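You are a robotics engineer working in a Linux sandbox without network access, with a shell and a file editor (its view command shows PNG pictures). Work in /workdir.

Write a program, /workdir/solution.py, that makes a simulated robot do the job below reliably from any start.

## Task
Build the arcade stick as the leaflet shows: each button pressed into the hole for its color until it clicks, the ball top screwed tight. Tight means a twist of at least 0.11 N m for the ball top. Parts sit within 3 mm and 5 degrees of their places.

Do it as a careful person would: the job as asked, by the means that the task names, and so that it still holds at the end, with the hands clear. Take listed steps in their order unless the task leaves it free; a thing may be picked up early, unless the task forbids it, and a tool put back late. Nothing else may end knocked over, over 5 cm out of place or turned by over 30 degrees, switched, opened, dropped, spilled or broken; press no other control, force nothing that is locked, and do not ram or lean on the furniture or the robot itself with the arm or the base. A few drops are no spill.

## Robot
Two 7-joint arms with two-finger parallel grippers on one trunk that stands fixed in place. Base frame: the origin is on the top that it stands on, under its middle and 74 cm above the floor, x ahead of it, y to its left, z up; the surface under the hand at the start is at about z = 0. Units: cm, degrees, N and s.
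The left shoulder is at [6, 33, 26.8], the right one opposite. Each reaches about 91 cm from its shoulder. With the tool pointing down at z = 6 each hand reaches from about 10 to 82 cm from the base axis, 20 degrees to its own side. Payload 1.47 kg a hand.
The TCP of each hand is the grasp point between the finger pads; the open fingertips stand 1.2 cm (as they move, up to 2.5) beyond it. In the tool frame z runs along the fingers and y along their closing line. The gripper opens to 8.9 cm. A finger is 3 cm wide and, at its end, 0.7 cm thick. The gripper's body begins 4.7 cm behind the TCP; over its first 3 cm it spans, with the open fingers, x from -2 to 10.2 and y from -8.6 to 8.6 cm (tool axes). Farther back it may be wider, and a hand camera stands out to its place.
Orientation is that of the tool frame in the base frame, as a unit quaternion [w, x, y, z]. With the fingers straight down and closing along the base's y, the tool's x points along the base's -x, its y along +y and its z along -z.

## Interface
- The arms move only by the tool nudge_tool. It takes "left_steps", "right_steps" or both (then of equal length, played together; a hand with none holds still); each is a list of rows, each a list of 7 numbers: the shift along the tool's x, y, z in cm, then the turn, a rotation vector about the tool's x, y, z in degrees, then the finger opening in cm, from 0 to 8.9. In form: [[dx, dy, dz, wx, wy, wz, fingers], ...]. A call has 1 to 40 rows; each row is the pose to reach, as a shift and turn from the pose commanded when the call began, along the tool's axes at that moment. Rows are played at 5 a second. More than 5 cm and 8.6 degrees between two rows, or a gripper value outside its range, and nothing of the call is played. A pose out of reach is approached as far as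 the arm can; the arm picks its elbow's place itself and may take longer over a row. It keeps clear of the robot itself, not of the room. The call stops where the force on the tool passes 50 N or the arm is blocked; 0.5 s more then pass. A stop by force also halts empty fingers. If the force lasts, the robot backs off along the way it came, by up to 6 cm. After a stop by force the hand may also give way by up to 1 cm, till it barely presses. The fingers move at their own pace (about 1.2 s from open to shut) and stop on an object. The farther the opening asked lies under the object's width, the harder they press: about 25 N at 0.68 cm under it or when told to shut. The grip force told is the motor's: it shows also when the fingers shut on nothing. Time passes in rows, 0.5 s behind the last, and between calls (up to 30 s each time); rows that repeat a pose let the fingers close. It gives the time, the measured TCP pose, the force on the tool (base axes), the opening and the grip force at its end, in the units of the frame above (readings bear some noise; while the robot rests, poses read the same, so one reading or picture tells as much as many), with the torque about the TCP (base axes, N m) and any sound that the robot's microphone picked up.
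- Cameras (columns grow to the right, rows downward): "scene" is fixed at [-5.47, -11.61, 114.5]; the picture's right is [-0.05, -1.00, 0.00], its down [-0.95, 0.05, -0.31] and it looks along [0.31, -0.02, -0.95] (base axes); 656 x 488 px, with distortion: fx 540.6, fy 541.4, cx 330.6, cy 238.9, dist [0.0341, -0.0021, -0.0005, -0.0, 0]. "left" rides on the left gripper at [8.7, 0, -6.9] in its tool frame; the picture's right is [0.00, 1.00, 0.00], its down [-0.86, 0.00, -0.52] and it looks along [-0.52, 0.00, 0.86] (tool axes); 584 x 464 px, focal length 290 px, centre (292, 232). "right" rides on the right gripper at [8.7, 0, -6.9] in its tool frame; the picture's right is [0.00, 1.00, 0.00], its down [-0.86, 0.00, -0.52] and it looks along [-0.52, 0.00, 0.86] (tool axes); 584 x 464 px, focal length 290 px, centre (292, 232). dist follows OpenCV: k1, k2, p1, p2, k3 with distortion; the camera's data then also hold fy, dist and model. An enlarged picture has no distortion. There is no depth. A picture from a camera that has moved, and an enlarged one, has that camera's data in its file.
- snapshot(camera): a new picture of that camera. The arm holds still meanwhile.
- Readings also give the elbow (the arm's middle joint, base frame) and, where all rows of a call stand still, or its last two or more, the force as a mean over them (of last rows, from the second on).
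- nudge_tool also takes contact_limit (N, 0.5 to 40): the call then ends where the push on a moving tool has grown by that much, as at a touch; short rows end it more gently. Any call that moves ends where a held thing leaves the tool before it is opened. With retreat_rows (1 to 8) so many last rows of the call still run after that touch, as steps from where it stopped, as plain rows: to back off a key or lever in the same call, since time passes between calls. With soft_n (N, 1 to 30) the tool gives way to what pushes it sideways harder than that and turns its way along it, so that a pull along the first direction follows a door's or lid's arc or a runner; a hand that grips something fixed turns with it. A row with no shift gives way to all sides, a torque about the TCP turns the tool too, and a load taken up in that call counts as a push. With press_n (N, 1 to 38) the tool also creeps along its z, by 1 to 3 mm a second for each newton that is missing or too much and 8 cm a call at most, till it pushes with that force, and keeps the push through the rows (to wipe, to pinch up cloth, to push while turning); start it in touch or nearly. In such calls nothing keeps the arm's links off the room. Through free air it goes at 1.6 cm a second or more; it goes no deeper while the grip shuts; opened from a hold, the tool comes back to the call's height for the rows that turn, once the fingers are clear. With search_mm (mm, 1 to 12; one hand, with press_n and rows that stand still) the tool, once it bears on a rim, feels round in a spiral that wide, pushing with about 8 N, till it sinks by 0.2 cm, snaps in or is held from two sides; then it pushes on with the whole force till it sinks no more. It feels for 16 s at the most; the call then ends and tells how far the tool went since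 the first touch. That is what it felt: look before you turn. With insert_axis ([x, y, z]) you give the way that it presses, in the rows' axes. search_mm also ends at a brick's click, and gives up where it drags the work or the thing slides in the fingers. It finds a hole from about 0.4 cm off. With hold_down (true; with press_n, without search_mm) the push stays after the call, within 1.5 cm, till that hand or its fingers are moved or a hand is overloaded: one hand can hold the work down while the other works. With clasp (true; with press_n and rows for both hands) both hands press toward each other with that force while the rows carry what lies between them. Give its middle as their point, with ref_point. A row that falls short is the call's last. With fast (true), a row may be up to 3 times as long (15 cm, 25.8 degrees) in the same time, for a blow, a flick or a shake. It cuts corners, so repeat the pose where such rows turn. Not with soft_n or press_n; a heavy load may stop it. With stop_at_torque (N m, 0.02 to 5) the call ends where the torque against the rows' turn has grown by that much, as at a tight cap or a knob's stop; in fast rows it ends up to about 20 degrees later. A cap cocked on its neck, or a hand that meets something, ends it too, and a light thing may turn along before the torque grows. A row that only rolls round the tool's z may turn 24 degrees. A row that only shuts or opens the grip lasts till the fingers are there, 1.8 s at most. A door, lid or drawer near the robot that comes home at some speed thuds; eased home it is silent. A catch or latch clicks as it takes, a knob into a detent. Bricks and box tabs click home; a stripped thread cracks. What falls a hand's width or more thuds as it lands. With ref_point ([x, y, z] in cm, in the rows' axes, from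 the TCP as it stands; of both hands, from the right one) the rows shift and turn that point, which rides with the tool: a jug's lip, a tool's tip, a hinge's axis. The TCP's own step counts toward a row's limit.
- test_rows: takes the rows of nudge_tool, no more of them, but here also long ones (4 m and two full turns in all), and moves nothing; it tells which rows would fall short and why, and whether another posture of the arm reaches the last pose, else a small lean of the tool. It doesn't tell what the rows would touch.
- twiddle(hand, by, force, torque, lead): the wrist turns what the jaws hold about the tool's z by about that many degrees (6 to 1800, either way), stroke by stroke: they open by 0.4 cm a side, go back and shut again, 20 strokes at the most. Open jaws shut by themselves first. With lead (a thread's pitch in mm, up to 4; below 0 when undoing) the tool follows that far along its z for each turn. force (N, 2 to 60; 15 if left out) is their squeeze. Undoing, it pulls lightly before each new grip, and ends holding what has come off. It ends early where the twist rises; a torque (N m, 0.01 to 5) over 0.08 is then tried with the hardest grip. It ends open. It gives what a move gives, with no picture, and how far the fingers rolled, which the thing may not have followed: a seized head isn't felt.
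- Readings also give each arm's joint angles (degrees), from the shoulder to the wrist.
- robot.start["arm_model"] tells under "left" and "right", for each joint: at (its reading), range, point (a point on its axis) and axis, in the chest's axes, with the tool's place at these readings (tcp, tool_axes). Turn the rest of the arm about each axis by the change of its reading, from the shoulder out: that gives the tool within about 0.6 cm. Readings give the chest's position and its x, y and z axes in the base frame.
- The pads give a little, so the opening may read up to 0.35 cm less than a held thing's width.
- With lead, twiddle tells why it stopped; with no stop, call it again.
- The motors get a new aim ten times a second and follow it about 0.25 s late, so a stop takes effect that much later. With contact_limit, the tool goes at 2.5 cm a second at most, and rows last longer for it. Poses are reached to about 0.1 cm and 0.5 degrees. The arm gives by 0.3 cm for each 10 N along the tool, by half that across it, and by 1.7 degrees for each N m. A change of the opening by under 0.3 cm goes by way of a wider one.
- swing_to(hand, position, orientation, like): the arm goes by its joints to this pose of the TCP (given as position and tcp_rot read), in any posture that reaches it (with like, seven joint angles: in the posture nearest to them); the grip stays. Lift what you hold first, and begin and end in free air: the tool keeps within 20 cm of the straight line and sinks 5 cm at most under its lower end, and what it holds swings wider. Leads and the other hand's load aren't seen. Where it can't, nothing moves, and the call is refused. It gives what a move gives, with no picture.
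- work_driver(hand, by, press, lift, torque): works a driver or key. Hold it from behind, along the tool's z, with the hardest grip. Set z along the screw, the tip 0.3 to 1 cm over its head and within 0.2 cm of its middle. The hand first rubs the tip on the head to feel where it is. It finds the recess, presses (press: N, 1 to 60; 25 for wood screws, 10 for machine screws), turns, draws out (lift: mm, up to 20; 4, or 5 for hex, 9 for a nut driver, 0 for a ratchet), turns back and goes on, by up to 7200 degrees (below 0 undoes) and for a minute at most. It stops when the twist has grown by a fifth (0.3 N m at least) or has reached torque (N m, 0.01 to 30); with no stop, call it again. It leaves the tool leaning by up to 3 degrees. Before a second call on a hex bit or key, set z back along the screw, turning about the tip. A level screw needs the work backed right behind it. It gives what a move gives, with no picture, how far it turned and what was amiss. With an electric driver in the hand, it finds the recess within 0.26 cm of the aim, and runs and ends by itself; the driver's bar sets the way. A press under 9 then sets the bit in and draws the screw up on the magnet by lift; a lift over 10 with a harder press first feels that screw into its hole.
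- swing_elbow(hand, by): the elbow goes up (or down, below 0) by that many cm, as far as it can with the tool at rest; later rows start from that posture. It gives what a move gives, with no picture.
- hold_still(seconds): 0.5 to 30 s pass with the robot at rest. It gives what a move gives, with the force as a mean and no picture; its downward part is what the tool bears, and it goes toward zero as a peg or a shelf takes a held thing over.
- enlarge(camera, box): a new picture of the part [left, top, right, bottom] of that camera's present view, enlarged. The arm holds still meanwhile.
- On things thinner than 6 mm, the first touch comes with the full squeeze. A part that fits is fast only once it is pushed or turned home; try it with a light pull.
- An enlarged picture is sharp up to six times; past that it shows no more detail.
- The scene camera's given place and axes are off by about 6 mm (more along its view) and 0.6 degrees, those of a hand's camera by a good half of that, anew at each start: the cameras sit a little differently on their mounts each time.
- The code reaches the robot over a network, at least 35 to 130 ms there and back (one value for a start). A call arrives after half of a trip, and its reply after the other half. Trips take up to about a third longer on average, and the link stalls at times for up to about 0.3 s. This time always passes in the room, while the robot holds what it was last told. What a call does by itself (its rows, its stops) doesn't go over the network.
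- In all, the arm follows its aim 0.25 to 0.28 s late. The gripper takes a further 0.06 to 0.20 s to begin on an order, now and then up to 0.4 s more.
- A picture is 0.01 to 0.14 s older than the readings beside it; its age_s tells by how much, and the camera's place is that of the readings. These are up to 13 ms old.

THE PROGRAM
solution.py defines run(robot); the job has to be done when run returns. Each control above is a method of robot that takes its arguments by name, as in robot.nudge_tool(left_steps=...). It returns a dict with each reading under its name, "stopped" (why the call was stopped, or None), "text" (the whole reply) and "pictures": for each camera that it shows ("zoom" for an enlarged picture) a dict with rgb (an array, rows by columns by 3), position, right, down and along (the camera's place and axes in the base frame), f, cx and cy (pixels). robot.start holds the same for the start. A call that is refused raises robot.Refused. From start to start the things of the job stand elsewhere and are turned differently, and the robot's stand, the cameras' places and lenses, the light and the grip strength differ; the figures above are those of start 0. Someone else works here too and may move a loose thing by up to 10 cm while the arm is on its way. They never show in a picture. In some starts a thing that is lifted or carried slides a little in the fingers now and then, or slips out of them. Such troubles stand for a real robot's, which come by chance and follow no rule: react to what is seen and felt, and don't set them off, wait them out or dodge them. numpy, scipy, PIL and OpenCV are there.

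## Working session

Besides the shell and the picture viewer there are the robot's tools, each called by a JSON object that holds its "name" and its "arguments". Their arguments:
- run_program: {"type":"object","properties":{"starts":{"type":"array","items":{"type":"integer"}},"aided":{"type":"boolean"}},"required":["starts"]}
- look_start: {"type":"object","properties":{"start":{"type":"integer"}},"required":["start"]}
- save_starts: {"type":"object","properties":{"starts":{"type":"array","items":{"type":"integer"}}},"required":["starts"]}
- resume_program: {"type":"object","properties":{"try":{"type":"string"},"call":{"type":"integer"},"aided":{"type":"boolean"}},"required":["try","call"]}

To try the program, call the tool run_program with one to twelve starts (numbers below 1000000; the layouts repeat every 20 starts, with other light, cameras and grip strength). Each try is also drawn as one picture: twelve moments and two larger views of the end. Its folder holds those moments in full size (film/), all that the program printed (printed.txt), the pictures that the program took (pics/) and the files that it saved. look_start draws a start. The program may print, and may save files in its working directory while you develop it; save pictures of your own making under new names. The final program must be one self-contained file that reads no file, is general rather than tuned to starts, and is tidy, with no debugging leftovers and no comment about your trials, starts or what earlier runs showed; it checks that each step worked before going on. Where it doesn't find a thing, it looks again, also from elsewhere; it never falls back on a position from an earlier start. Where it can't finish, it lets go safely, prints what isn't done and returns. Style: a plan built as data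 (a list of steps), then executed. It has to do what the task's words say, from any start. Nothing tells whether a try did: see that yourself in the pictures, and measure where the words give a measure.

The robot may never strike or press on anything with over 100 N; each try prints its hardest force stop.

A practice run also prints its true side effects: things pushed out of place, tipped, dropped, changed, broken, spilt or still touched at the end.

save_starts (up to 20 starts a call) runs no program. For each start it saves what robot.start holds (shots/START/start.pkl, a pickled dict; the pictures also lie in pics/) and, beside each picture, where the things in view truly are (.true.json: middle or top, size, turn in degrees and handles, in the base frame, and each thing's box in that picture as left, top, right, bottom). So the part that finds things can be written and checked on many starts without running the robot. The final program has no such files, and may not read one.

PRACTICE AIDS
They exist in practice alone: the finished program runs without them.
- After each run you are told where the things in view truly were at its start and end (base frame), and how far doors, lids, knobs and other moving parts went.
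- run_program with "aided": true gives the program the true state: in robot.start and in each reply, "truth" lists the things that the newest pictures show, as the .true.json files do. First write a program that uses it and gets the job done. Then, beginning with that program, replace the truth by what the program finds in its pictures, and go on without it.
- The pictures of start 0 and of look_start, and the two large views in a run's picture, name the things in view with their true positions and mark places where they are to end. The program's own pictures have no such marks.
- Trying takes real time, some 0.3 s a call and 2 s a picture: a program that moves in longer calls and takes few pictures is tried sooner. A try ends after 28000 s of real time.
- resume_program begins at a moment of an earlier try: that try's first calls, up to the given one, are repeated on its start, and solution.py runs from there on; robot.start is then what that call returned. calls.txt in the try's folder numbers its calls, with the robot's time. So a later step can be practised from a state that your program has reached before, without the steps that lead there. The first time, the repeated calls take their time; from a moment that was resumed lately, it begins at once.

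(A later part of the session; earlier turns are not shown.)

View /workdir/runs/024_start221/film.png

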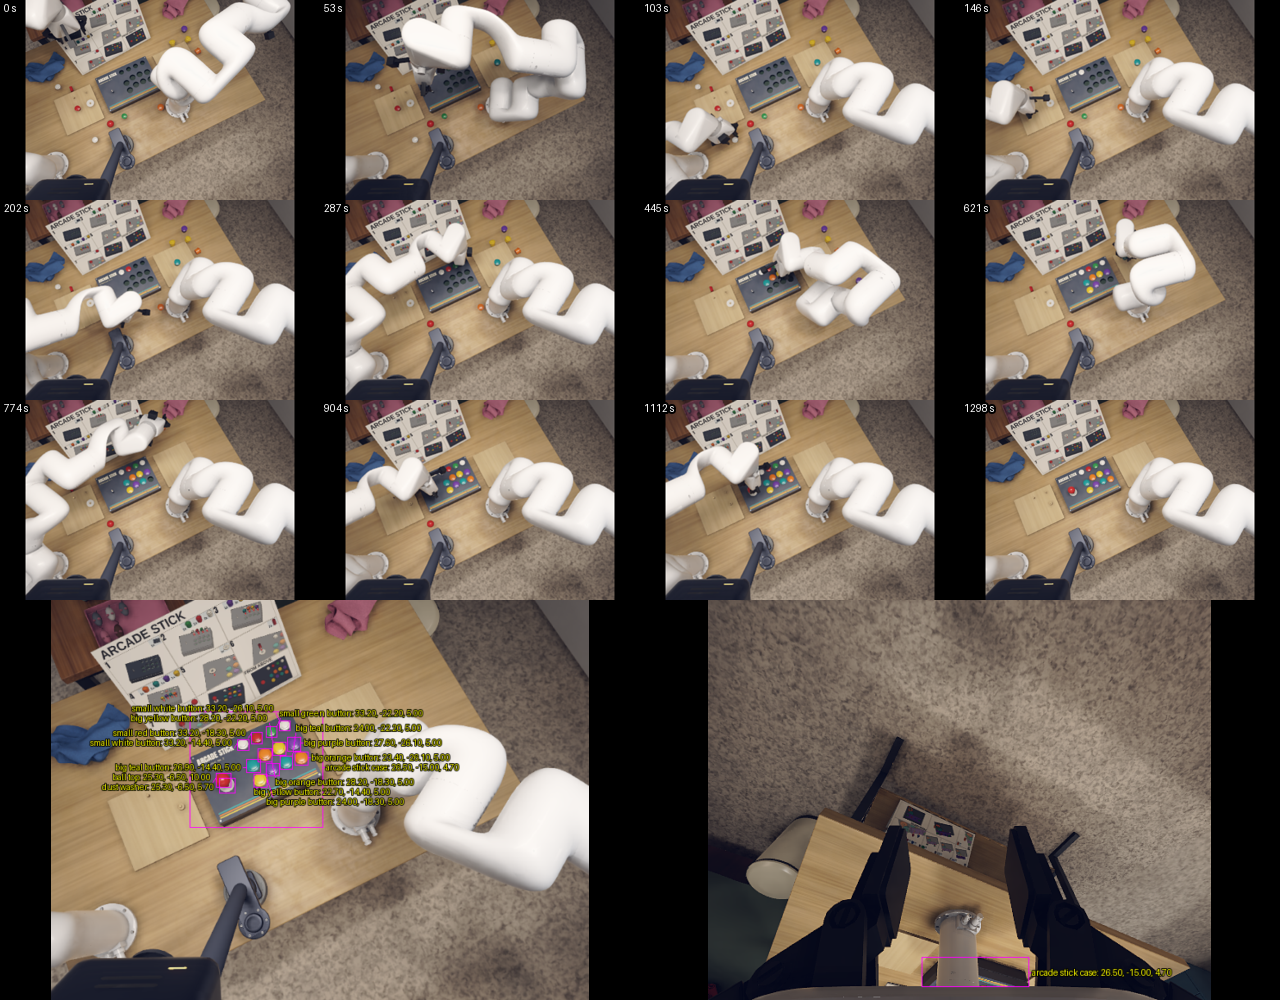

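{"name": "run_program", "arguments": {"starts": [410,431,452,473,494,515,536,557,578,599], "aided": false}}

```text
start 410: the program ran to its end; ended at 1056 s after 629 calls; force stops 0; side effects: none; picture: runs/025_start410/film.png
truly, at the start (base frame, cm): arcade stick case middle [31.5, -10.0, 4.7], turned -90.0 degrees; dust washer middle [31.5, 11.5, 1.9], turned -90.0 degrees; shaft cover middle [52.1, 18.9, 1.3], turned 72.0 degrees; ball top middle [45.4, 15.9, 1.7], turned 11.0 degrees; big teal button middle [11.2, -42.6, 1.4], turned -88.0 degrees; big orange button middle [21.1, -54.7, 1.4], turned 138.0 degrees; big yellow button middle [40.4, -51.9, 1.4], turned -150.0 degrees; big purple button middle [15.7, -28.5, 1.4], turned -115.0 degrees; big yellow button middle [57.3, -40.1, 1.4], turned -35.0 degrees; big purple button middle [37.3, -42.9, 2.3], turned 47.0 degrees; big teal button middle [24.6, -44.0, 2.3], turned -158.0 degrees; big orange button middle [17.2, -19.7, 1.4], turned -122.0 degrees; small white button middle [24.1, 31.2, 1.4], turned -53.0 degrees; small red button middle [17.8, 23.4, 1.4], turned -132.0 degrees; small green button middle [10.4, 5.9, 1.4], turned 31.0 degrees; small white button middle [16.1, -10.6, 1.4], turned -10.0 degrees
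truly, at the end (base frame, cm): arcade stick case middle [31.5, -10.0, 4.7], turned -90.0 degrees; dust washer middle [30.3, -1.5, 5.7], turned 77.0 degrees; shaft cover middle [30.3, -1.5, 7.1], turned 25.0 degrees; ball top middle [30.3, -1.5, 10.0], turned -96.0 degrees; big teal button middle [31.9, -9.4, 5.0], turned -101.0 degrees; big orange button middle [28.4, -21.1, 5.0], turned -147.0 degrees; big yellow button middle [27.7, -9.4, 5.0], turned -87.0 degrees; big purple button middle [32.6, -21.1, 5.0], turned -39.0 degrees; big yellow button middle [33.2, -17.2, 5.0], turned 87.0 degrees; big purple button middle [29.0, -13.3, 5.0], turned 76.0 degrees; big teal button middle [29.0, -17.2, 5.0], turned -35.0 degrees; big orange button middle [33.2, -13.3, 5.0], turned -124.0 degrees; small white button middle [38.2, -21.1, 5.0], turned -26.0 degrees; small red button middle [38.2, -13.3, 5.0], turned 108.0 degrees; small green button middle [38.2, -17.2, 5.0], turned 87.0 degrees; small white button middle [38.2, -9.4, 5.0], turned 171.0 degrees

start 431: the program ran to its end; ended at 1078 s after 663 calls; force stops 0; side effects: none; picture: runs/025_start431/film.png
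truly, at the start (base frame, cm): arcade stick case middle [31.5, -10.0, 4.7], turned -90.0 degrees; dust washer middle [31.5, 13.1, 1.9], turned -90.0 degrees; shaft cover middle [23.3, 34.6, 1.3], turned -61.0 degrees; ball top middle [43.1, 10.3, 1.7], turned -157.0 degrees; big teal button middle [46.7, -50.6, 1.4], turned 141.0 degrees; big yellow button middle [47.4, -41.5, 1.4], turned -25.0 degrees; big yellow button middle [13.2, -25.8, 1.4], turned -101.0 degrees; big purple button middle [37.4, -35.7, 2.3], turned -128.0 degrees; big teal button middle [43.7, -35.4, 1.4], turned -147.0 degrees; small white button middle [15.1, -0.3, 1.4], turned -33.0 degrees; small red button middle [15.8, 5.5, 1.4], turned 159.0 degrees; small green button middle [11.7, 25.9, 1.4], turned 135.0 degrees; small white button middle [15.8, 11.1, 1.4], turned 178.0 degrees; leaflet middle [59.4, -14.2, 13.3], turned -86.0 degrees; big button board middle [31.5, -38.0, 0.5], turned -90.0 degrees; stick parts board middle [31.4, 19.6, 1.2], turned -90.0 degrees
truly, at the end (base frame, cm): arcade stick case middle [31.5, -10.0, 4.7], turned -90.0 degrees; dust washer middle [30.3, -1.5, 5.7], turned 58.0 degrees; shaft cover middle [30.3, -1.5, 7.1], turned -99.0 degrees; ball top middle [30.3, -1.5, 10.0], turned 150.0 degrees; big teal button middle [31.9, -9.4, 5.0], turned 160.0 degrees; big orange button middle [28.4, -21.1, 5.0], turned -57.0 degrees; big yellow button middle [33.2, -17.2, 5.0], turned 9.0 degrees; big purple button middle [32.6, -21.1, 5.0], turned -155.0 degrees; big yellow button middle [27.7, -9.4, 5.0], turned -161.0 degrees; big purple button middle [29.0, -13.3, 5.0], turned -124.0 degrees; big teal button middle [29.0, -17.2, 5.0], turned -29.0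 degrees; big orange button middle [33.2, -13.3, 5.0], turned 138.0 degrees; small white button middle [38.2, -21.1, 5.0], turned 70.0 degrees; small red button middle [38.2, -13.3, 5.0], turned 170.0 degrees; small green button middle [38.2, -17.2, 5.0], turned 26.0 degrees; small white button middle [38.2, -9.4, 5.0], turned -18.0 degrees

start 452: the program ran to its end; ended at 1042 s after 638 calls; force stops 0; side effects: none; picture: runs/025_start452/film.png
truly, at the start (base frame, cm): arcade stick case middle [31.5, 0.0, 4.7], turned -90.0 degrees; dust washer middle [31.5, 21.5, 1.9], turned -90.0 degrees; shaft cover middle [19.9, 21.3, 0.7], turned -87.0 degrees; ball top middle [16.9, 33.1, 1.7], turned 47.0 degrees; big teal button middle [33.1, -46.3, 1.4], turned -109.0 degrees; big orange button middle [40.3, -43.3, 1.4], turned -141.0 degrees; big yellow button middle [15.6, -4.8, 1.4], turned -82.0 degrees; big purple button middle [39.0, -23.5, 2.3], turned 117.0 degrees; big yellow button middle [25.3, -45.6, 1.4], turned -95.0 degrees; big purple button middle [51.8, -27.2, 1.4], turned -164.0 degrees; big teal button middle [37.7, -32.0, 2.3], turned -20.0 degrees; big orange button middle [47.1, -39.5, 1.4], turned -40.0 degrees; small white button middle [15.7, 6.4, 1.4], turned -70.0 degrees; small red button middle [46.5, 32.1, 1.4], turned -39.0 degrees; small green button middle [14.5, 22.3, 1.4], turned -8.0 degrees; small white button middle [23.3, 45.2, 1.4], turned 148.0 degrees
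truly, at the end (base frame, cm): arcade stick case middle [31.5, 0.0, 4.7], turned -90.0 degrees; dust washer middle [30.3, 8.5, 5.7], turned -61.0 degrees; shaft cover middle [30.2, 8.5, 7.1], turned 121.0 degrees; ball top middle [30.3, 8.5, 10.0], turned -47.0 degrees; big teal button middle [31.9, 0.6, 5.0], turned 12.0 degrees; big orange button middle [28.4, -11.1, 5.0], turned -102.0 degrees; big yellow button middle [33.2, -7.2, 5.0], turned -84.0 degrees; big purple button middle [32.6, -11.1, 5.0], turned 146.0 degrees; big yellow button middle [27.7, 0.6, 5.0], turned -156.0 degrees; big purple button middle [29.0, -3.3, 5.0], turned -167.0 degrees; big teal button middle [29.0, -7.2, 5.0], turned 124.0 degrees; big orange button middle [33.2, -3.3, 5.0], turned 54.0 degrees; small white button middle [38.2, -11.1, 5.0], turned -117.0 degrees; small red button middle [38.2, -3.3, 5.0], turned -68.0 degrees; small green button middle [38.2, -7.2, 5.0], turned 130.0 degrees; small white button middle [38.2, 0.6, 5.0], turned -108.0 degrees

start 473: the program ran to its end; ended at 1079 s after 661 calls; force stops 0; side effects: none; picture: runs/025_start473/film.png
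truly, at the start (base frame, cm): arcade stick case middle [31.5, -10.0, 4.7], turned -90.0 degrees; dust washer middle [31.5, 11.5, 1.9], turned -90.0 degrees; shaft cover middle [17.7, 19.3, 1.3], turned 101.0 degrees; ball top middle [19.0, 25.5, 1.7], turned 24.0 degrees; big teal button middle [12.4, -50.1, 1.4], turned 56.0 degrees; big orange button middle [16.7, -17.0, 1.4], turned 115.0 degrees; big yellow button middle [52.3, -37.1, 1.4], turned -8.0 degrees; big purple button middle [45.2, -37.5, 1.4], turned 23.0 degrees; big yellow button middle [14.1, -40.4, 1.4], turned -97.0 degrees; big purple button middle [28.6, -57.1, 1.4], turned -43.0 degrees; big teal button middle [24.4, -50.1, 1.6], turned -3.0 degrees; big orange button middle [34.9, -43.2, 2.3], turned 4.0 degrees; small white button middle [55.0, 19.1, 1.4], turned 19.0 degrees; small red button middle [17.5, -1.8, 1.4], turned -14.0 degrees; small green button middle [16.2, -11.5, 1.4], turned -164.0 degrees; small white button middle [33.9, 34.4, 1.4], turned 104.0 degrees
truly, at the end (base frame, cm): arcade stick case middle [31.5, -10.0, 4.7], turned -90.0 degrees; dust washer middle [30.3, -1.5, 5.7], turned -105.0 degrees; shaft cover middle [30.3, -1.5, 7.1], turned 69.0 degrees; ball top middle [30.3, -1.5, 10.0], turned -63.0 degrees; big teal button middle [31.9, -9.4, 5.0], turned 56.0 degrees; big orange button middle [28.4, -21.1, 5.0], turned 99.0 degrees; big yellow button middle [27.7, -9.4, 5.0], turned -127.0 degrees; big purple button middle [29.0, -13.3, 5.0], turned 5.0 degrees; big yellow button middle [33.2, -17.2, 5.0], turned 20.0 degrees; big purple button middle [32.6, -21.1, 5.0], turned 31.0 degrees; big teal button middle [29.0, -17.2, 5.0], turned -164.0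 degrees; big orange button middle [33.2, -13.3, 5.0], turned 33.0 degrees; small white button middle [38.2, -21.1, 5.0], turned -83.0 degrees; small red button middle [38.2, -13.3, 5.0], turned -119.0 degrees; small green button middle [38.2, -17.2, 5.0], turned 137.0 degrees; small white button middle [38.2, -9.4, 5.0], turned -164.0 degrees

start 494: the program ran to its end; ended at 1230 s after 714 calls; force stops 0; side effects: none; picture: runs/025_start494/film.png
truly, at the start (base frame, cm): arcade stick case middle [31.5, 0.0, 4.7], turned -90.0 degrees; dust washer middle [31.5, 21.5, 1.9], turned -90.0 degrees; shaft cover middle [45.9, 12.9, 1.3], turned -126.0 degrees; ball top middle [45.0, 30.7, 1.7], turned -10.0 degrees; big teal button middle [25.3, -34.8, 2.3], turned 22.0 degrees; big orange button middle [15.5, -4.2, 1.4], turned -87.0 degrees; big yellow button middle [43.3, -40.2, 1.4], turned 125.0 degrees; big purple button middle [33.3, -46.0, 1.4], turned 130.0 degrees; big yellow button middle [9.5, -24.8, 1.4], turned 175.0 degrees; big purple button middle [37.3, -32.6, 2.3], turned -174.0 degrees; big teal button middle [14.7, -39.4, 1.4], turned 77.0 degrees; big orange button middle [40.8, -22.5, 2.3], turned -4.0 degrees; small white button middle [35.6, 42.2, 1.4], turned -66.0 degrees; small red button middle [26.2, 47.0, 1.4], turned -144.0 degrees; small green button middle [17.7, 23.9, 1.4], turned -175.0 degrees; small white button middle [15.6, 8.7, 1.4], turned 57.0 degrees
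truly, at the end (base frame, cm): arcade stick case middle [31.5, 0.0, 4.7], turned -90.0 degrees; dust washer middle [30.3, 8.5, 5.7], turned 87.0 degrees; shaft cover middle [30.3, 8.5, 7.1], turned -136.0 degrees; ball top middle [30.3, 8.5, 10.0], turned -160.0 degrees; big teal button middle [31.9, 0.6, 5.0], turned 142.0 degrees; big orange button middle [28.4, -11.1, 5.0], turned -11.0 degrees; big yellow button middle [33.2, -7.2, 5.0], turned 138.0 degrees; big purple button middle [29.0, -3.3, 5.0], turned -170.0 degrees; big yellow button middle [27.7, 0.6, 5.0], turned 72.0 degrees; big purple button middle [32.6, -11.1, 5.0], turned -147.0 degrees; big teal button middle [29.0, -7.2, 5.0], turned 139.0 degrees; big orange button middle [33.2, -3.3, 5.0], turned 85.0 degrees; small white button middle [38.2, 0.6, 5.0], turned 9.0 degrees; small red button middle [38.2, -3.3, 5.0], turned 116.0 degrees; small green button middle [38.2, -7.2, 5.0], turned -51.0 degrees; small white button middle [38.2, -11.1, 5.0], turned 12.0 degrees

start 515: the program ran to its end; ended at 1048 s after 671 calls; force stops 0; side effects: none; picture: runs/025_start515/film.png
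truly, at the start (base frame, cm): arcade stick case middle [31.5, -20.0, 4.7], turned -90.0 degrees; big teal button middle [9.8, -52.4, 1.4], turned 144.0 degrees; big orange button middle [37.1, -60.2, 1.6], turned -180.0 degrees; big yellow button middle [37.2, -49.1, 2.3], turned -167.0 degrees; big purple button middle [11.1, -43.2, 1.4], turned 79.0 degrees; big yellow button middle [18.8, -65.7, 1.4], turned 104.0 degrees; big purple button middle [53.9, -46.0, 1.4], turned 130.0 degrees; big teal button middle [46.4, -51.9, 1.4], turned 20.0 degrees; big orange button middle [27.4, -57.8, 2.3], turned 29.0 degrees; small white button middle [17.3, 8.2, 1.4], turned 123.0 degrees; small red button middle [9.8, -5.9, 1.4], turned -53.0 degrees; small green button middle [17.2, -1.2, 1.4], turned 59.0 degrees; small white button middle [46.8, 6.4, 1.4], turned 107.0 degrees; leaflet middle [57.0, -20.0, 13.3], turned -90.0 degrees; stick parts board middle [31.5, 8.0, 1.2], turned -90.0 degrees; blue dish towel middle [58.6, 18.5, 1.9], its own corners [[60.6, 34.3, 0.1], [65.3, 22.2, 0.1], [66.0, 7.5, 0.1], [62.7, 10.2, 1.3]], 24% lying open
truly, at the end (base frame, cm): arcade stick case middle [31.5, -20.0, 4.7], turned -90.0 degrees; dust washer middle [30.3, -11.5, 5.7], turned 138.0 degrees; shaft cover middle [30.3, -11.5, 7.1], turned 37.0 degrees; ball top middle [30.3, -11.5, 10.0], turned 151.0 degrees; big teal button middle [29.0, -27.2, 5.0], turned -63.0 degrees; big orange button middle [28.4, -31.1, 5.0], turned 56.0 degrees; big yellow button middle [27.7, -19.4, 5.0], turned 149.0 degrees; big purple button middle [29.0, -23.3, 5.0], turned 110.0 degrees; big yellow button middle [33.2, -27.2, 5.0], turned -132.0 degrees; big purple button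 middle [32.6, -31.1, 5.0], turned -19.0 degrees; big teal button middle [31.9, -19.4, 5.0], turned 109.0 degrees; big orange button middle [33.2, -23.3, 5.0], turned 168.0 degrees; small white button middle [38.2, -19.4, 5.0], turned -71.0 degrees; small red button middle [38.2, -23.3, 5.0], turned -155.0 degrees; small green button middle [38.2, -27.2, 5.0], turned -58.0 degrees; small white button middle [38.2, -31.1, 5.0], turned -115.0 degrees

start 536: the program ran to its end; ended at 1020 s after 640 calls; force stops 0; side effects: none; picture: runs/025_start536/film.png
truly, at the start (base frame, cm): arcade stick case middle [31.5, 20.0, 4.7], turned -90.0 degrees; dust washer middle [32.3, 43.3, 1.9], turned -88.0 degrees; shaft cover middle [42.7, 36.9, 1.3], turned 24.0 degrees; ball top middle [52.2, 47.7, 1.7], turned 69.0 degrees; big teal button middle [9.4, -11.5, 1.4], turned 1.0 degrees; big yellow button middle [43.9, -5.3, 1.4], turned 177.0 degrees; big purple button middle [35.1, -14.7, 2.3], turned -6.0 degrees; big yellow button middle [15.7, -16.2, 1.4], turned 74.0 degrees; big purple button middle [41.5, -22.5, 1.4], turned -2.0 degrees; big teal button middle [59.3, -9.5, 1.4], turned 122.0 degrees; big orange button middle [37.1, -1.9, 2.3], turned 19.0 degrees; small white button middle [15.2, 57.9, 1.4], turned -51.0 degrees; small red button middle [14.8, 38.2, 1.4], turned -116.0 degrees; small green button middle [17.4, 21.9, 1.4], turned 53.0 degrees; small white button middle [15.8, 50.3, 1.4], turned -25.0 degrees; leaflet middle [58.2, 17.2, 13.3], turned -89.0 degrees
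truly, at the end (base frame, cm): arcade stick case middle [31.5, 20.0, 4.7], turned -90.0 degrees; dust washer middle [30.3, 28.5, 5.7], turned 169.0 degrees; shaft cover middle [30.2, 28.5, 7.1], turned 23.0 degrees; ball top middle [30.3, 28.5, 10.0], turned 110.0 degrees; big teal button middle [29.0, 12.8, 5.0], turned 106.0 degrees; big orange button middle [28.4, 8.9, 5.0], turned -56.0 degrees; big yellow button middle [33.2, 12.8, 5.0], turned -124.0 degrees; big purple button middle [29.0, 16.7, 5.0], turned -37.0 degrees; big yellow button middle [27.7, 20.6, 5.0], turned 29.0 degrees; big purple button middle [32.6, 8.9, 5.0], turned -118.0 degrees; big teal button middle [31.9, 20.6, 5.0], turned 146.0 degrees; big orange button middle [33.2, 16.7, 5.0], turned 79.0 degrees; small white button middle [38.2, 8.9, 5.0], turned -50.0 degrees; small red button middle [38.2, 16.7, 5.0], turned 124.0 degrees; small green button middle [38.2, 12.8, 5.0], turned -174.0 degrees; small white button middle [38.2, 20.6, 5.0], turned 79.0 degrees
truly, parts that move: teal mailer left inner wall turns from 90 (shut) to 0 (open) degrees: 0 at the start, 0 to 0 on the way, 0 at the end

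start 557: the program ran to its end; ended at 1062 s after 612 calls; force stops 0; side effects: none; picture: runs/025_start557/film.png
truly, at the start (base frame, cm): arcade stick case middle [31.5, 0.0, 4.7], turned -90.0 degrees; dust washer middle [31.5, 21.5, 1.9], turned -90.0 degrees; shaft cover middle [17.8, 15.8, 1.3], turned 46.0 degrees; ball top middle [16.7, 21.3, 1.7], turned -55.0 degrees; big teal button middle [49.2, -28.2, 1.4], turned 175.0 degrees; big orange button middle [16.7, 0.3, 1.4], turned -32.0 degrees; big yellow button middle [32.8, -33.6, 2.3], turned 65.0 degrees; big purple button middle [46.8, -35.7, 1.4], turned 160.0 degrees; big purple button middle [22.0, -46.5, 1.4], turned -91.0 degrees; big teal button middle [36.9, -44.6, 1.4], turned 178.0 degrees; big orange button middle [14.2, -25.6, 1.4], turned -18.0 degrees; small white button middle [18.0, 34.0, 1.4], turned -171.0 degrees; small red button middle [36.5, 44.4, 1.4], turned -124.0 degrees; small green button middle [47.9, 26.5, 1.4], turned 24.0 degrees; small white button middle [46.4, 32.3, 1.4], turned 30.0 degrees; leaflet middle [57.4, -0.1, 13.3], turned -91.0 degrees
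truly, at the end (base frame, cm): arcade stick case middle [31.5, 0.0, 4.7], turned -90.0 degrees; dust washer middle [30.3, 8.5, 5.7], turned 84.0 degrees; shaft cover middle [30.3, 8.5, 7.1], turned 31.0 degrees; ball top middle [30.3, 8.5, 10.0], turned -99.0 degrees; big teal button middle [29.0, -7.2, 5.0], turned -33.0 degrees; big orange button middle [28.4, -11.1, 5.0], turned -11.0 degrees; big yellow button middle [33.2, -7.2, 5.0], turned 83.0 degrees; big purple button middle [29.0, -3.3, 5.0], turned 144.0 degrees; big yellow button middle [27.7, 0.6, 5.0], turned 41.0 degrees; big purple button middle [32.6, -11.1, 5.0], turned 101.0 degrees; big teal button middle [31.9, 0.6, 5.0], turned -50.0 degrees; big orange button middle [33.2, -3.3, 5.0], turned -6.0 degrees; small white button middle [38.2, -11.1, 5.0], turned -38.0 degrees; small red button middle [38.2, -3.3, 5.0], turned 176.0 degrees; small green button middle [38.2, -7.2, 5.0], turned -19.0 degrees; small white button middle [38.2, 0.6, 5.0], turned 153.0 degrees

start 578: the program ran to its end; ended at 1074 s after 679 calls; force stops 0; side effects: none; picture: runs/025_start578/film.png
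truly, at the start (base frame, cm): arcade stick case middle [31.5, 20.0, 4.7], turned -90.0 degrees; dust washer middle [31.5, 41.5, 1.9], turned -90.0 degrees; shaft cover middle [41.4, 36.2, 1.3], turned -16.0 degrees; ball top middle [44.0, 50.2, 1.7], turned 103.0 degrees; big teal button middle [40.1, -2.2, 2.3], turned 17.0 degrees; big orange button middle [9.6, 3.4, 1.4], turned -99.0 degrees; big yellow button middle [54.5, -7.0, 1.4], turned -19.0 degrees; big purple button middle [16.8, -7.4, 1.4], turned 78.0 degrees; big yellow button middle [32.5, -16.2, 2.3], turned -112.0 degrees; big purple button middle [45.9, -9.1, 1.4], turned -143.0 degrees; big teal button middle [39.8, -17.4, 2.3], turned 167.0 degrees; big orange button middle [13.2, -15.3, 1.4], turned 143.0 degrees; small white button middle [15.7, 16.3, 1.4], turned 121.0 degrees; small red button middle [15.9, 36.3, 1.4], turned -90.0 degrees; small green button middle [44.7, 44.7, 1.3], turned 59.0 degrees; small white button middle [36.7, 62.2, 1.4], turned 2.0 degrees
truly, at the end (base frame, cm): arcade stick case middle [31.5, 20.0, 4.7], turned -90.0 degrees; dust washer middle [30.2, 28.5, 5.7], turned 73.0 degrees; shaft cover middle [30.2, 28.5, 7.1], turned -18.0 degrees; ball top middle [30.2, 28.5, 10.0], turned -47.0 degrees; big teal button middle [31.9, 20.6, 5.0], turned 79.0 degrees; big orange button middle [28.4, 8.9, 5.0], turned -56.0 degrees; big yellow button middle [33.2, 12.8, 5.0], turned -3.0 degrees; big purple button middle [32.6, 8.9, 5.0], turned -26.0 degrees; big yellow button middle [27.7, 20.6, 5.0], turned -172.0 degrees; big purple button middle [29.0, 16.7, 5.0], turned 160.0 degrees; big teal button middle [29.0, 12.8, 5.0], turned -145.0 degrees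; big orange button middle [33.2, 16.7, 5.0], turned -126.0 degrees; small white button middle [38.2, 20.6, 5.0], turned 2.0 degrees; small red button middle [38.2, 16.7, 5.0], turned 78.0 degrees; small green button middle [38.2, 12.8, 5.0], turned -109.0 degrees; small white button middle [38.2, 8.9, 5.0], turned -73.0 degrees

start 599: the program ran to its end; ended at 1117 s after 676 calls; force stops 0; side effects: none; picture: runs/025_start599/film.png
truly, at the start (base frame, cm): arcade stick case middle [31.5, 0.0, 4.7], turned -90.0 degrees; dust washer middle [31.5, 21.5, 1.9], turned -90.0 degrees; shaft cover middle [17.5, 40.6, 1.3], turned 153.0 degrees; ball top middle [43.9, 17.2, 1.7], turned 133.0 degrees; big teal button middle [43.0, -30.6, 1.4], turned -68.0 degrees; big orange button middle [26.4, -44.0, 1.4], turned 123.0 degrees; big yellow button middle [17.3, -26.2, 1.4], turned 172.0 degrees; big purple button middle [50.9, -30.0, 1.4], turned 150.0 degrees; big yellow button middle [17.1, -12.1, 1.4], turned 73.0 degrees; big purple button middle [36.8, -23.5, 2.3], turned -46.0 degrees; big teal button middle [35.2, -33.4, 2.3], turned -112.0 degrees; big orange button middle [41.4, -42.7, 1.4], turned -75.0 degrees; small white button middle [16.9, 24.9, 1.3], turned -85.0 degrees; small red button middle [18.5, 34.6, 1.4], turned -130.0 degrees; small green button middle [45.8, 24.1, 1.4], turned 88.0 degrees; small white button middle [29.6, 44.6, 1.4], turned 14.0 degrees
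truly, at the end (base frame, cm): arcade stick case middle [31.5, 0.0, 4.7], turned -90.0 degrees; dust washer middle [30.2, 8.5, 5.7], turned 88.0 degrees; shaft cover middle [30.2, 8.5, 7.1], turned 31.0 degrees; ball top middle [30.2, 8.5, 10.0], turned 115.0 degrees; big teal button middle [31.9, 0.6, 5.0], turned -39.0 degrees; big orange button middle [33.2, -3.3, 5.0], turned 170.0 degrees; big yellow button middle [33.2, -7.2, 5.0], turned -143.0 degrees; big purple button middle [29.0, -3.3, 5.0], turned -153.0 degrees; big yellow button middle [27.7, 0.6, 5.0], turned -2.0 degrees; big purple button middle [32.6, -11.1, 5.0], turned -18.0 degrees; big teal button middle [29.0, -7.2, 5.0], turned 23.0 degrees; big orange button middle [28.4, -11.1, 5.0], turned -79.0 degrees; small white button middle [38.2, 0.6, 5.0], turned -76.0 degrees; small red button middle [38.2, -3.3, 5.0], turned 64.0 degrees; small green button middle [38.2, -7.2, 5.0], turned 41.0 degrees; small white button middle [38.2, -11.1, 5.0], turned 5.0 degrees
```

```bash
cd /workdir && cmp solution.py dev/final_024.py && echo same && wc -l solution.py && ls runs | tail -25 && for d in runs/02[45]_*; do echo "$d calls=$(wc -l < $d/calls.txt) printed=$(wc -c < $d/printed.txt)"; done; head -40 runs/024_start221/calls.txt
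```

```text
same
1903 solution.py
022_start117
022_start118
023_start106
023_start113
023_start117
024_start200
024_start221
024_start242
024_start263
024_start284
024_start305
024_start326
024_start347
024_start368
024_start389
025_start410
025_start431
025_start452
025_start473
025_start494
025_start515
025_start536
025_start557
025_start578
025_start599
runs/024_start200 calls=719 printed=0
runs/024_start221 calls=795 printed=0
runs/024_start242 calls=674 printed=0
runs/024_start263 calls=630 printed=0
runs/024_start284 calls=615 printed=0
runs/024_start305 calls=677 printed=0
runs/024_start326 calls=573 printed=0
runs/024_start347 calls=590 printed=0
runs/024_start368 calls=603 printed=0
runs/024_start389 calls=617 printed=0
runs/025_start410 calls=629 printed=0
runs/025_start431 calls=663 printed=0
runs/025_start452 calls=628 printed=0
runs/025_start473 calls=653 printed=0
runs/025_start494 calls=714 printed=0
runs/025_start515 calls=662 printed=0
runs/025_start536 calls=626 printed=0
runs/025_start557 calls=612 printed=0
runs/025_start578 calls=671 printed=0
runs/025_start599 calls=668 printed=0
1 1.4 s nudge_tool
2 3.0 s nudge_tool
3 6.0 s swing_to
4 7.5 s swing_to
5 7.5 s snapshot
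6 13.0 s swing_to
7 13.0 s snapshot
8 15.2 s swing_to
9 15.2 s snapshot
10 16.9 s swing_to
11 16.9 s snapshot
12 19.2 s swing_to
13 21.4 s swing_to
14 23.6 s swing_to
15 26.7 s swing_to
16 31.2 s swing_to
17 31.2 s snapshot
18 36.6 s swing_to
19 36.6 s snapshot
20 38.8 s swing_to
21 38.9 s snapshot
22 40.6 s swing_to
23 40.6 s snapshot
24 53.1 s swing_to
25 54.7 s nudge_tool
26 58.6 s swing_to
27 58.6 s snapshot
28 59.9 s swing_to
29 63.0 s swing_to
30 63.0 s snapshot
31 64.3 s swing_to
32 67.5 s swing_to
33 67.6 s snapshot
34 71.1 s swing_to
35 74.1 s swing_to
36 75.6 s nudge_tool
37 78.9 s swing_to
38 81.1 s swing_to
39 83.3 s swing_to
40 83.3 s snapshot
```

```bash
cd /workdir && cat solution.py | head -400
```

```text
"""Builds the arcade stick as its leaflet shows. Units: cm, degrees, N, s."""
import contextlib
import heapq
import itertools
import statistics
from dataclasses import dataclass, field, replace
from functools import cached_property, lru_cache
from typing import Callable

import cv2
import numpy as np
from scipy import ndimage
from scipy.spatial.transform import Rotation

UP = np.array([0.0, 0.0, 1.0])
SIDES = ("left", "right")


class Trouble(Exception):
    """A step did not work out; the text says how."""


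class Moved(Trouble):
    """The case or the leaflet has left its place."""


class Slipped(Trouble):
    """A part has left the fingers."""


class Unreachable(Trouble):
    """Neither hand can take a pose that would serve."""


class Missing(Trouble):
    """A part is nowhere to be seen."""


class Hopeless(Trouble):
    """To go on would do more harm than good."""


# ---------------------------------------------------------------- geometry

def unit(v):
    v = np.asarray(v, float)
    return v / np.maximum(np.linalg.norm(v, axis=-1, keepdims=True), 1e-9)


def turn(rotvec):
    return Rotation.from_rotvec(rotvec, degrees=True).as_matrix()


def rotvec(matrix):
    return Rotation.from_matrix(matrix).as_rotvec(degrees=True)


def angle(a, b):
    return float(np.degrees(np.arccos(np.clip(unit(a) @ unit(b), -1, 1))))


def bearing(v):
    return float(np.degrees(np.arctan2(v[1], v[0])))


def heading(yaw):
    return np.array([np.cos(np.radians(yaw)), np.sin(np.radians(yaw)), 0.0])


def tool_axes(yaw, lean=0.0):
    """Fingers down with the camera towards yaw; a positive lean lifts the camera's side."""
    return turn(UP * yaw) @ turn([0, -lean, 0]) @ np.diag([1.0, -1.0, -1.0])


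def across(axis):
    """Two directions square to an axis and to each other."""
    first = unit(np.cross(axis, UP if abs(axis[2]) < 0.9 else [0, 1, 0]))
    return first, np.cross(axis, first)


def circle(centre, axis, radius, count):
    """Points of a circle, and its tangents there."""
    (first, second), phase = across(axis), np.arange(count)[:, None] * 2 * np.pi / count
    outward = np.cos(phase) * first + np.sin(phase) * second
    return centre + radius * outward, np.cross(axis, outward)


def chain(a, b, radius, spacing=1.0):
    """Balls (x, y, z, radius) along a line."""
    count = int(np.ceil(np.linalg.norm(np.subtract(b, a)) / (spacing * radius))) + 1
    return np.c_[np.linspace(a, b, count), np.full(count, radius)]


# ---------------------------------------------------------------- the robot's shape

CAMERA_AT = np.array([8.7, 0.0, -6.9])
CAMERA_ALONG = unit([-0.5162, 0.0, 0.8564])
FULL_OPEN = 8.9

# Link, two ends and radius, from the shoulder of the right arm with all joints at zero.
LINK_SHAPES = [
    (0, (1.3, 0, -20.7), (1.3, 0, -20.7), 5.35), (0, (-6, 0, -24), (-3, 0, -24), 2.5),
    (0, (0, 0, -17), (0, 0, -12), 4.7), (1, (0, 0, -8), (0, 0, 0), 4.9),
    (2, (0, 7, 0), (0, 7, 7), 5.0), (2, (0, 4, 11), (0, 0, 18), 4.6),
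    (3, (0, 0, 22), (5.25, -1, 29.3), 4.6), (4, (5.25, -7, 29.3), (-1, -6, 37), 4.4),
    (4, (-2, -3, 41), (-2.5, 0, 45), 4.0), (5, (-2.5, 0, 48), (-2.5, 0, 52), 3.9),
    (5, (-2.5, -3, 55), (-2.5, -6, 59), 3.0), (5, (-2.5, -6.5, 61), (-2.5, -6.5, 63.5), 3.4),
    (6, (-2.5, -1, 63.5), (-10.1, 0, 63.5), 4.3), (6, (-10.1, 0, 66), (-10.1, 0, 70), 4.0)]
TRUNK = np.vstack([chain((0, 0, 0), (0, 0, 4.5), 5.0), chain((-10, 0, 9.8), (6, 0, 9.8), 2.4, 0.9),
                   chain((0, 0, 11), (-19, 0, 72), 2.3, 1.4)])
TRUNK_CORE = TRUNK - [0, 0, 0, 1.3]     # an arm may come closer to the trunk than to an arm


def fingertip(gap):
    """How far the fingertips stand beyond the TCP at this opening."""
    return float(np.sqrt(5.5 ** 2 - (gap / 2 - 0.9) ** 2) - 3.0)


@lru_cache
def hand_balls(gap):
    """The gripper with its camera as balls in the tool frame."""
    tip, half = fingertip(gap), gap / 2
    balls = [chain((9.0, 0, -7.0), (9.0, 0, -7.5), 1.9), chain((7.5, 0, -9), (4, 0, -13), 1.0),
             chain((0, 0, -15), (0, 0, -17), 4.4)]
    for s in (-1, 1):
        for x in (-1.15, -0.4, 0.4, 1.15):
            balls.append(chain((x, s * (half + 0.35), tip - 0.35), (x, s * (half + 0.35), tip - 1.0), 0.38, 2))
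        for x in (-0.8, 0.8):
            balls.append(chain((x, s * (half + 0.7), tip - 1.7), (x, s * (half + 0.8), tip - 4.5), 0.75, 1.4))
        knuckle = (0, s * (5.0 + 0.22 * gap), -8.3 + 0.22 * gap)
        balls.append(chain((0, s * (half + 1.4), tip - 5.5), knuckle, 1.6))
        balls.append(chain((0, s * 2.3, -8.3), (0, s * 1.6, -12), 3.3))
        balls.append(chain((-4.4, s * 0.75, -9.2), (-4.4, s * 0.75, -11.0), 1.5, 2))
    return np.vstack(balls)


def ball_gaps(a, b):
    """The least distance between two sets of balls, for each of a batch."""
    squares = (a[..., :3] ** 2).sum(-1)[..., :, None] + (b[..., :3] ** 2).sum(-1)[..., None, :]
    apart = np.sqrt(np.maximum(squares - 2 * a[..., :3] @ np.swapaxes(b[..., :3], -1, -2), 0))
    return (apart - a[..., :, None, 3] - b[..., None, :, 3]).min((-2, -1))


def placed(balls, position, axes):
    """Balls of the tool frame, carried to a batch of tool poses."""
    centres = balls[:, :3] @ np.swapaxes(axes, -1, -2) + position[..., None, :]
    return np.concatenate([centres, np.broadcast_to(balls[:, 3:], centres.shape[:-1] + (1,))], -1)


class Arm:
    """Kinematics of one arm, for batches of postures."""

    def __init__(self, start, side):
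        model, chest = start["arm_model"][side], np.array(start["chest position"])
        self.mirror = -1 if side == "left" else 1
        self.limits = np.array(model["range"])
        self.axis, self.point = unit(model["axis"]), np.array(model["point"]) + chest
        rot, shift = (a[0] for a in self.links(-np.array([model["at"]])))
        self.axis = np.einsum("kij,kj->ki", rot[:7], self.axis)
        self.point = np.einsum("kij,kj->ki", rot[:7], self.point) + shift[:7]
        self.tcp = rot[7] @ (np.array(model["tcp"]) + chest) + shift[7]
        self.tool = rot[7] @ np.array(model["tool_axes"]).T
        self.shoulder = self.point[0]
        shapes = [(link, chain(a, b, radius)) for link, a, b, radius in LINK_SHAPES]
        self.link_of = np.concatenate([np.full(len(balls), link) for link, balls in shapes])
        self.balls = np.vstack([balls for _, balls in shapes]) * [1, self.mirror, 1, 1] + [*self.shoulder, 0]

    def links(self, q):
        rot, shift = np.tile(np.eye(3), (len(q), 8, 1, 1)), np.zeros((len(q), 8, 3))
        for k in range(7):
            rot[:, k + 1] = rot[:, k] @ turn(q[:, k, None] * self.axis[k])
            shift[:, k + 1] = shift[:, k] + (rot[:, k] - rot[:, k + 1]) @ self.point[k]
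        return rot, shift

    def poses(self, q):
        rot, shift = self.links(q)
        return rot[:, 7] @ self.tcp + shift[:, 7], rot[:, 7] @ self.tool

    def body(self, q):
        rot, shift = self.links(q)
        centres = np.einsum("nkij,kj->nki", rot[:, self.link_of], self.balls[:, :3]) + shift[:, self.link_of]
        return np.concatenate([centres, np.broadcast_to(self.balls[:, 3:], centres.shape[:2] + (1,))], -1)

    def seeds(self, position, axes, swivel):
        """Elbow-up postures close to the given tool poses."""
        wrist = position - 24.7 * axes[:, :, 2] - self.shoulder
        towards = np.arctan2(wrist[:, 1], wrist[:, 0])
        out, up = np.maximum(np.hypot(wrist[:, 0], wrist[:, 1]) - 7.6, 8), wrist[:, 2]
        reach = np.clip(np.hypot(out, up), 15, 63)
        q2 = 80 - np.degrees(np.arctan2(up, out) + np.arccos((reach ** 2 - 346) / (59.6 * reach)))
        q4 = 203 - np.degrees(np.arccos((2120 - reach ** 2) / 2092))
        camera = np.arctan2(axes[:, 1, 0], axes[:, 0, 0])
        zero = np.zeros(len(position))
        return np.c_[self.mirror * np.degrees(towards), q2, zero + swivel, q4, zero, 180 - q2 - q4,
                     self.mirror * np.degrees(towards - camera)]

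    def solve(self, position, axes, q):
        """Postures for tool poses, with the third joint kept as in q; and whether each is good."""
        q, free = np.array(q, float), [0, 1, 3, 4, 5, 6]
        for _ in range(14):
            rot, shift = self.links(q)
            tcp = rot[:, 7] @ self.tcp + shift[:, 7]
            twist = np.radians(rotvec(axes @ np.swapaxes(rot[:, 7] @ self.tool, 1, 2)))
            error = np.c_[position - tcp, 20 * twist]
            if np.abs(error).max() < 1e-3:
                break
            axis = np.einsum("nkij,kj->nki", rot[:, free], self.axis[free])
            point = np.einsum("nkij,kj->nki", rot[:, free], self.point[free]) + shift[:, free]
            jac = np.concatenate([np.cross(axis, tcp[:, None] - point), 20 * axis], -1)
            step = np.linalg.solve(jac @ np.swapaxes(jac, 1, 2) + 0.5 * np.eye(6), jac @ error[..., None])[..., 0]
            q[:, free] += np.degrees(step / np.maximum(1, np.abs(step).max(1, keepdims=True) / 0.5))
        q[:, [0, 4, 6]] = (q[:, [0, 4, 6]] + 180) % 360 - 180
        within = ((q > self.limits[:, 0] + 3) & (q < self.limits[:, 1] - 3)).all(1)
        return q, within & (np.linalg.norm(error, axis=1) < 0.1)

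    def self_clearance(self, q, hand):
        """The room between the arm's far end, the arm's root and the trunk."""
        body, gripper = self.body(q), placed(hand[hand[:, 3] > 0.5], *self.poses(q))
        far = np.concatenate([body[:, self.link_of >= 5], gripper], 1)
        return np.minimum.reduce([ball_gaps(far, body[:, self.link_of <= 2]),
                                  ball_gaps(gripper, body[:, np.isin(self.link_of, (3, 4))]),
                                  ball_gaps(np.concatenate([body[:, self.link_of >= 2], gripper], 1), TRUNK_CORE)])


# ---------------------------------------------------------------- pictures and hands

@dataclass
class Camera:
    """How a hand's camera differs from its data: a shift and turn on its mount, and a colour cast."""
    mount: np.ndarray = field(default_factory=lambda: np.zeros(6))
    cast: np.ndarray = field(default_factory=lambda: np.zeros(3))


class View:
    """A picture with its camera's place; `blind` is the robot as balls."""

    def __init__(self, picture, camera, blind):
        given = Rotation.from_matrix(np.column_stack([picture[k] for k in ("right", "down", "along")])).as_matrix()
        self.picture, self.camera, self.blind, mount = picture, camera, blind, camera.mount
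        self.position, self.axes = picture["position"] + given @ mount[:3], given @ turn(mount[3:])
        self.f, self.centre = picture["f"], np.array([picture["cx"], picture["cy"]]) - 0.5
        self.size = np.array(picture["rgb"].shape[1::-1])

    def renewed(self, blind=None):
        return View(self.picture, self.camera, self.blind if blind is None else blind)

    def project(self, points):
        local = (np.asarray(points) - self.position) @ self.axes
        return self.centre + self.f * local[..., :2] / np.maximum(local[..., 2:], 0.1)

    def ray(self, pixels):
        flat = (np.asarray(pixels, float) - self.centre) / self.f
        return unit(np.concatenate([flat, np.ones(flat.shape[:-1] + (1,))], -1) @ self.axes.T)

    def on_level(self, pixels, z):
        ray = self.ray(pixels)
        return self.position + ray * (z - self.position[2]) / np.minimum(ray[..., 2:], -0.05)

    def scale(self, point):
        """Pixels per cm at this point."""
        return self.f / max((point - self.position) @ self.axes[:, 2], 1.0)

    def inside(self, pixels, margin=0):
        return ((pixels >= margin) & (pixels <= self.size - 1 - margin)).all(-1)

    def shows(self, points, margin=0):
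        """Which points lie in the picture and not behind the robot."""
        pixels = self.project(points)
        return self.inside(pixels, margin) & (self.pick(self.open_view, pixels) > 0)

    def pick(self, image, pixels):
        cell = np.clip(np.rint(pixels), 0, self.size - 1).astype(int)
        return image[cell[..., 1], cell[..., 0]]

    @cached_property
    def open_view(self):
        mask = np.ones(self.size[::-1], np.uint8)
        for *centre, radius in self.blind * [1, 1, 1, 1.1] + [0, 0, 0, 0.2]:
            towards, far = unit(centre - self.position), np.linalg.norm(centre - self.position)
            if far > radius and towards @ self.axes[:, 2] > 0.2:
                rim = self.project(circle(centre, towards, radius * far / np.sqrt(far ** 2 - radius ** 2), 16)[0])
                cv2.fillConvexPoly(mask, np.clip(rim, -9999, 9999).astype(np.int32), 0)
        return mask

    @cached_property
    def light(self):
        return (self.picture["rgb"].astype(np.float32) / 255) ** 2.2

    @cached_property
    def logs(self):
        smooth = cv2.GaussianBlur(self.picture["rgb"].astype(np.float32), (0, 0), 0.8)
        return np.log(smooth + 10) - self.camera.cast.astype(np.float32)

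    @cached_property
    def colours(self):
        return colour_map(self.logs)

    def share(self, colour):
        return (self.colours == COLOURS.index(colour)).astype(np.float32)


class Hand:
    """One arm with its gripper and camera."""

    def __init__(self, robot, side):
        self.robot, self.side, self.arm = robot, side, Arm(robot.start, side)
        self.other, self.camera, self.clicked = None, Camera(), False
        self.load, self.gripped = None, None    # the part in the fingers, and its frame in the tool's when they shut
        self.read(robot.start)
        self.position, self.axes = self.pose
        self.asked = min(self.gap, FULL_OPEN)

    def read(self, reply):
        w, *xyz = reply[f"{self.side}_tcp_rot"]
        self.pose = np.array(reply[f"{self.side}_position"]), Rotation.from_quat([*xyz, w]).as_matrix()
        self.q, self.gap = np.array(reply[f"{self.side}_joint angles"]), reply[f"{self.side}_finger_gap"]
        self.time = reply["time"]

    def call(self, control, **arguments):
        reply = getattr(self.robot, control)(**arguments)
        self.read(reply)
        self.other.read(reply)
        self.clicked |= any(sound in str(reply.get("heard")) for sound in ("snap", "click"))
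        if reply["stopped"] or control != "nudge_tool" or "press_n" in arguments:
            self.position, self.axes = self.pose
        if self.load and not self.grips(self.load.kind):
            self.load = None
            raise Slipped("it slipped out of the fingers")
        return reply

    def grips(self, kind):
        return abs(self.gap - kind.width) < 0.45 and self.gap > self.asked + 0.25

    def shape(self, q=None):
        """The whole arm as balls."""
        q = (self.q if q is None else q)[None]
        return np.vstack([self.arm.body(q)[0], placed(hand_balls(round(self.gap, 1)), *self.arm.poses(q))[0]])

    def rows(self, position, axes, step):
        shift, twist = (position - self.position) @ self.axes, rotvec(self.axes.T @ axes)
        count = int(np.clip(np.ceil(max(np.linalg.norm(shift) / step, np.linalg.norm(twist) / 6)), 1, 38))
        return [[*(shift * k / count).tolist(), *(twist * k / count).tolist(), float(self.asked)]
                for k in range(1, count + 1)]

    def can_slide(self, position):
        rows = self.rows(position, self.axes, 1.5)
        return "fall short" not in self.robot.test_rows(**{f"{self.side}_steps": rows})["text"]

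    def slide(self, position, step=1.5, axes=None, **options):
        """Moves the tool along a straight line; gives why it stopped early, or None."""
        axes = self.axes if axes is None else axes
        rows = self.rows(position, axes, step)
        self.position, self.axes = np.array(position), axes
        return self.call("nudge_tool", **{f"{self.side}_steps": rows + rows[-1:]}, **options)["stopped"]

    def fingers(self, gap):
        self.asked = float(np.clip(gap, 0, FULL_OPEN))
        self.slide(self.position)

    def twiddle(self, by, lead, **options):
        """Turns what is between the fingers; gives why it stopped early, or None."""
        reply = self.call("twiddle", hand=self.side, by=by, force=15, lead=lead, **options)
        self.asked = self.gap
        return reply["stopped"]

    def swing(self, q):
        """Goes to a posture by the joints; tells whether the robot found a way."""
        position, axes = (a[0] for a in self.arm.poses(q[None]))
        *xyz, w = Rotation.from_matrix(axes).as_quat().tolist()
        try:
            stopped = self.call("swing_to", hand=self.side, position=position.tolist(), orientation=[w, *xyz],
                                like=q.tolist())["stopped"]
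        except self.robot.Refused:
            return False
        if stopped:
            raise Trouble(f"the {self.side} arm was stopped: {stopped}")
        self.position, self.axes = position, axes
        return True

    def settle(self, position, axes):
        """A small, exact move."""
        q, good = self.arm.solve(position[None], axes[None], self.q[None])
        if not (good[0] and self.swing(q[0])):
            self.slide(position, axes=axes)

    def held(self):
        """The part in the fingers, in the base frame."""
        return replace(self.load, frame=Frame(*self.pose).carry(self.load.frame))

    def look(self):
        held = [np.r_[self.held().frame.origin, 2.0]] if self.load else []
        blind = np.vstack([self.shape(), self.other.shape(), TRUNK + [0, 0, 0, 0.5], *held])
        return View(self.robot.snapshot(camera=self.side)["pictures"][self.side], self.camera, blind)

    def look_closer(self, view, point, radius):
        """An enlarged picture of a ball of this radius around a point of the present view."""
        half = min(max(radius * view.scale(point) / view.size[1], 1 / 12), 0.5) * view.size
        middle = np.clip(view.project(point) + 0.5, half, view.size - half)
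        box = np.rint(np.r_[middle - half, middle + half]).astype(int).tolist()
        nearer = np.linalg.norm(view.blind[:, :3] - view.position, axis=1) < np.linalg.norm(point - view.position)
```

```bash
cd /workdir && ls runs/024_start221 && ls runs/024_start221/film | head -20 && ls runs/024_start221/pics | head && sed -n 400,1150p solution.py | grep -n "def \|class " | head -100
```

```text
calls.txt
film
film.png
pics
printed.txt
solution.py
00_0s.png
01_53s.png
02_103s.png
03_146s.png
04_202s.png
05_287s.png
06_445s.png
07_621s.png
08_774s.png
09_904s.png
10_1112s.png
11_1298s.png
000_left.json
000_left.png
000_right.json
000_right.png
000_scene.json
000_scene.png
006_left.json
006_left.png
009_left.json
009_left.png
12:def tint(logs):
17:def hue_gaps(tints, names):
22:def colour_of(shade, kind):
31:def colour_map(logs):
45:def balance(camera, views):
61:class Frame:
66:    def out(self, points):
69:    def into(self, points):
72:    def carry(self, inner):
75:    def hold(self, outer):
78:    def moved(self, step):
81:    def step_to(self, other):
85:def polyline(corners, spacing):
95:def rectangle(half_x, half_y, z, spacing):
99:def joined(outlines):
103:def edge_field(logs, faint):
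110:def doubled(normals):
114:def from_above(views, z, image_of, then=lambda flat: flat):
125:def best_places(layers, stencil, yaws, count):
143:def outline_places(views, outline, faint, yaws, count):
151:def edge_normals(view, points, tangents):
156:def best_shifts(view, outline_of, frames, roam):
176:def edges_near(view, points, tangents, reach):
198:def motion_rows(points, gain, pivot):
203:def robust_step(rows, offsets, noise, slack, away):
213:def fit_frame(views, outline_of, frame, slack, reaches, along=np.eye(3)):
226:def rigid(outline):
245:def on_page(right, up):
254:def case_outline(filled=()):
258:def find_case(views, yaws=range(0, 360, 2), filled=()):
266:def shows_case_at(view, case):
270:def find_leaflet(views, before=None):
283:def calibrate(views, case):
305:def read_leaflet(view, leaflet):
331:class Kind:
344:    def foot(self):
348:    def width(self):
352:    def drums(self):
359:    def rims(self):
363:    def contains(self, points):
369:    def contour(self, eye):
382:    def outline(self, view, frame):
390:    def lowest(self, axis):
397:def button(name, body, plunger_top):
411:def hole_kind(hole):
415:def upright_to(axis):
419:def all_directions(count):
427:def fit_part(view, kind, middles, axes, roam, slack=(1.5, 1.5, 1.5, 25, 25, 25), along=np.eye(3), outline=None):
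441:def shade_of(view, kind, frame):
448:def recognise(view, kinds, middle):
457:def bore_of(view, centre):
472:class Part:
482:    def drums(self):
495:def solid(frame, faces):
502:def slab(frame, half, top):
506:class Room:
509:    def __init__(self, bases):
514:    def platforms(self):
520:    def solids(self):
530:    def fitted_parts(self):
533:    def part_at(self, point):
537:    def fit(self, step, part):
544:    def drums(self, but=None):
554:    def distance(self, points, but=None):
568:    def clearance(self, balls, but=None):
571:    def bare_around(self, points):
576:    def floor(self, point):
579:    def resting_places(self, near):
596:    def hides(self, eye, points):
605:    def check(self, view):
613:    def furnish(self, views):
628:    def spots(self, view):
638:    def spot(self, view, colour, hull):
658:    def notice(self, views):
689:class Option:
700:def padded_hand(gap):
707:def lean_to_stand(axes, axis):
713:def look_options(point, slant=35, side=None, distances=(19, 26)):
724:def grasp_options(part):
748:def righted(axes, axis, but=0.0):
```

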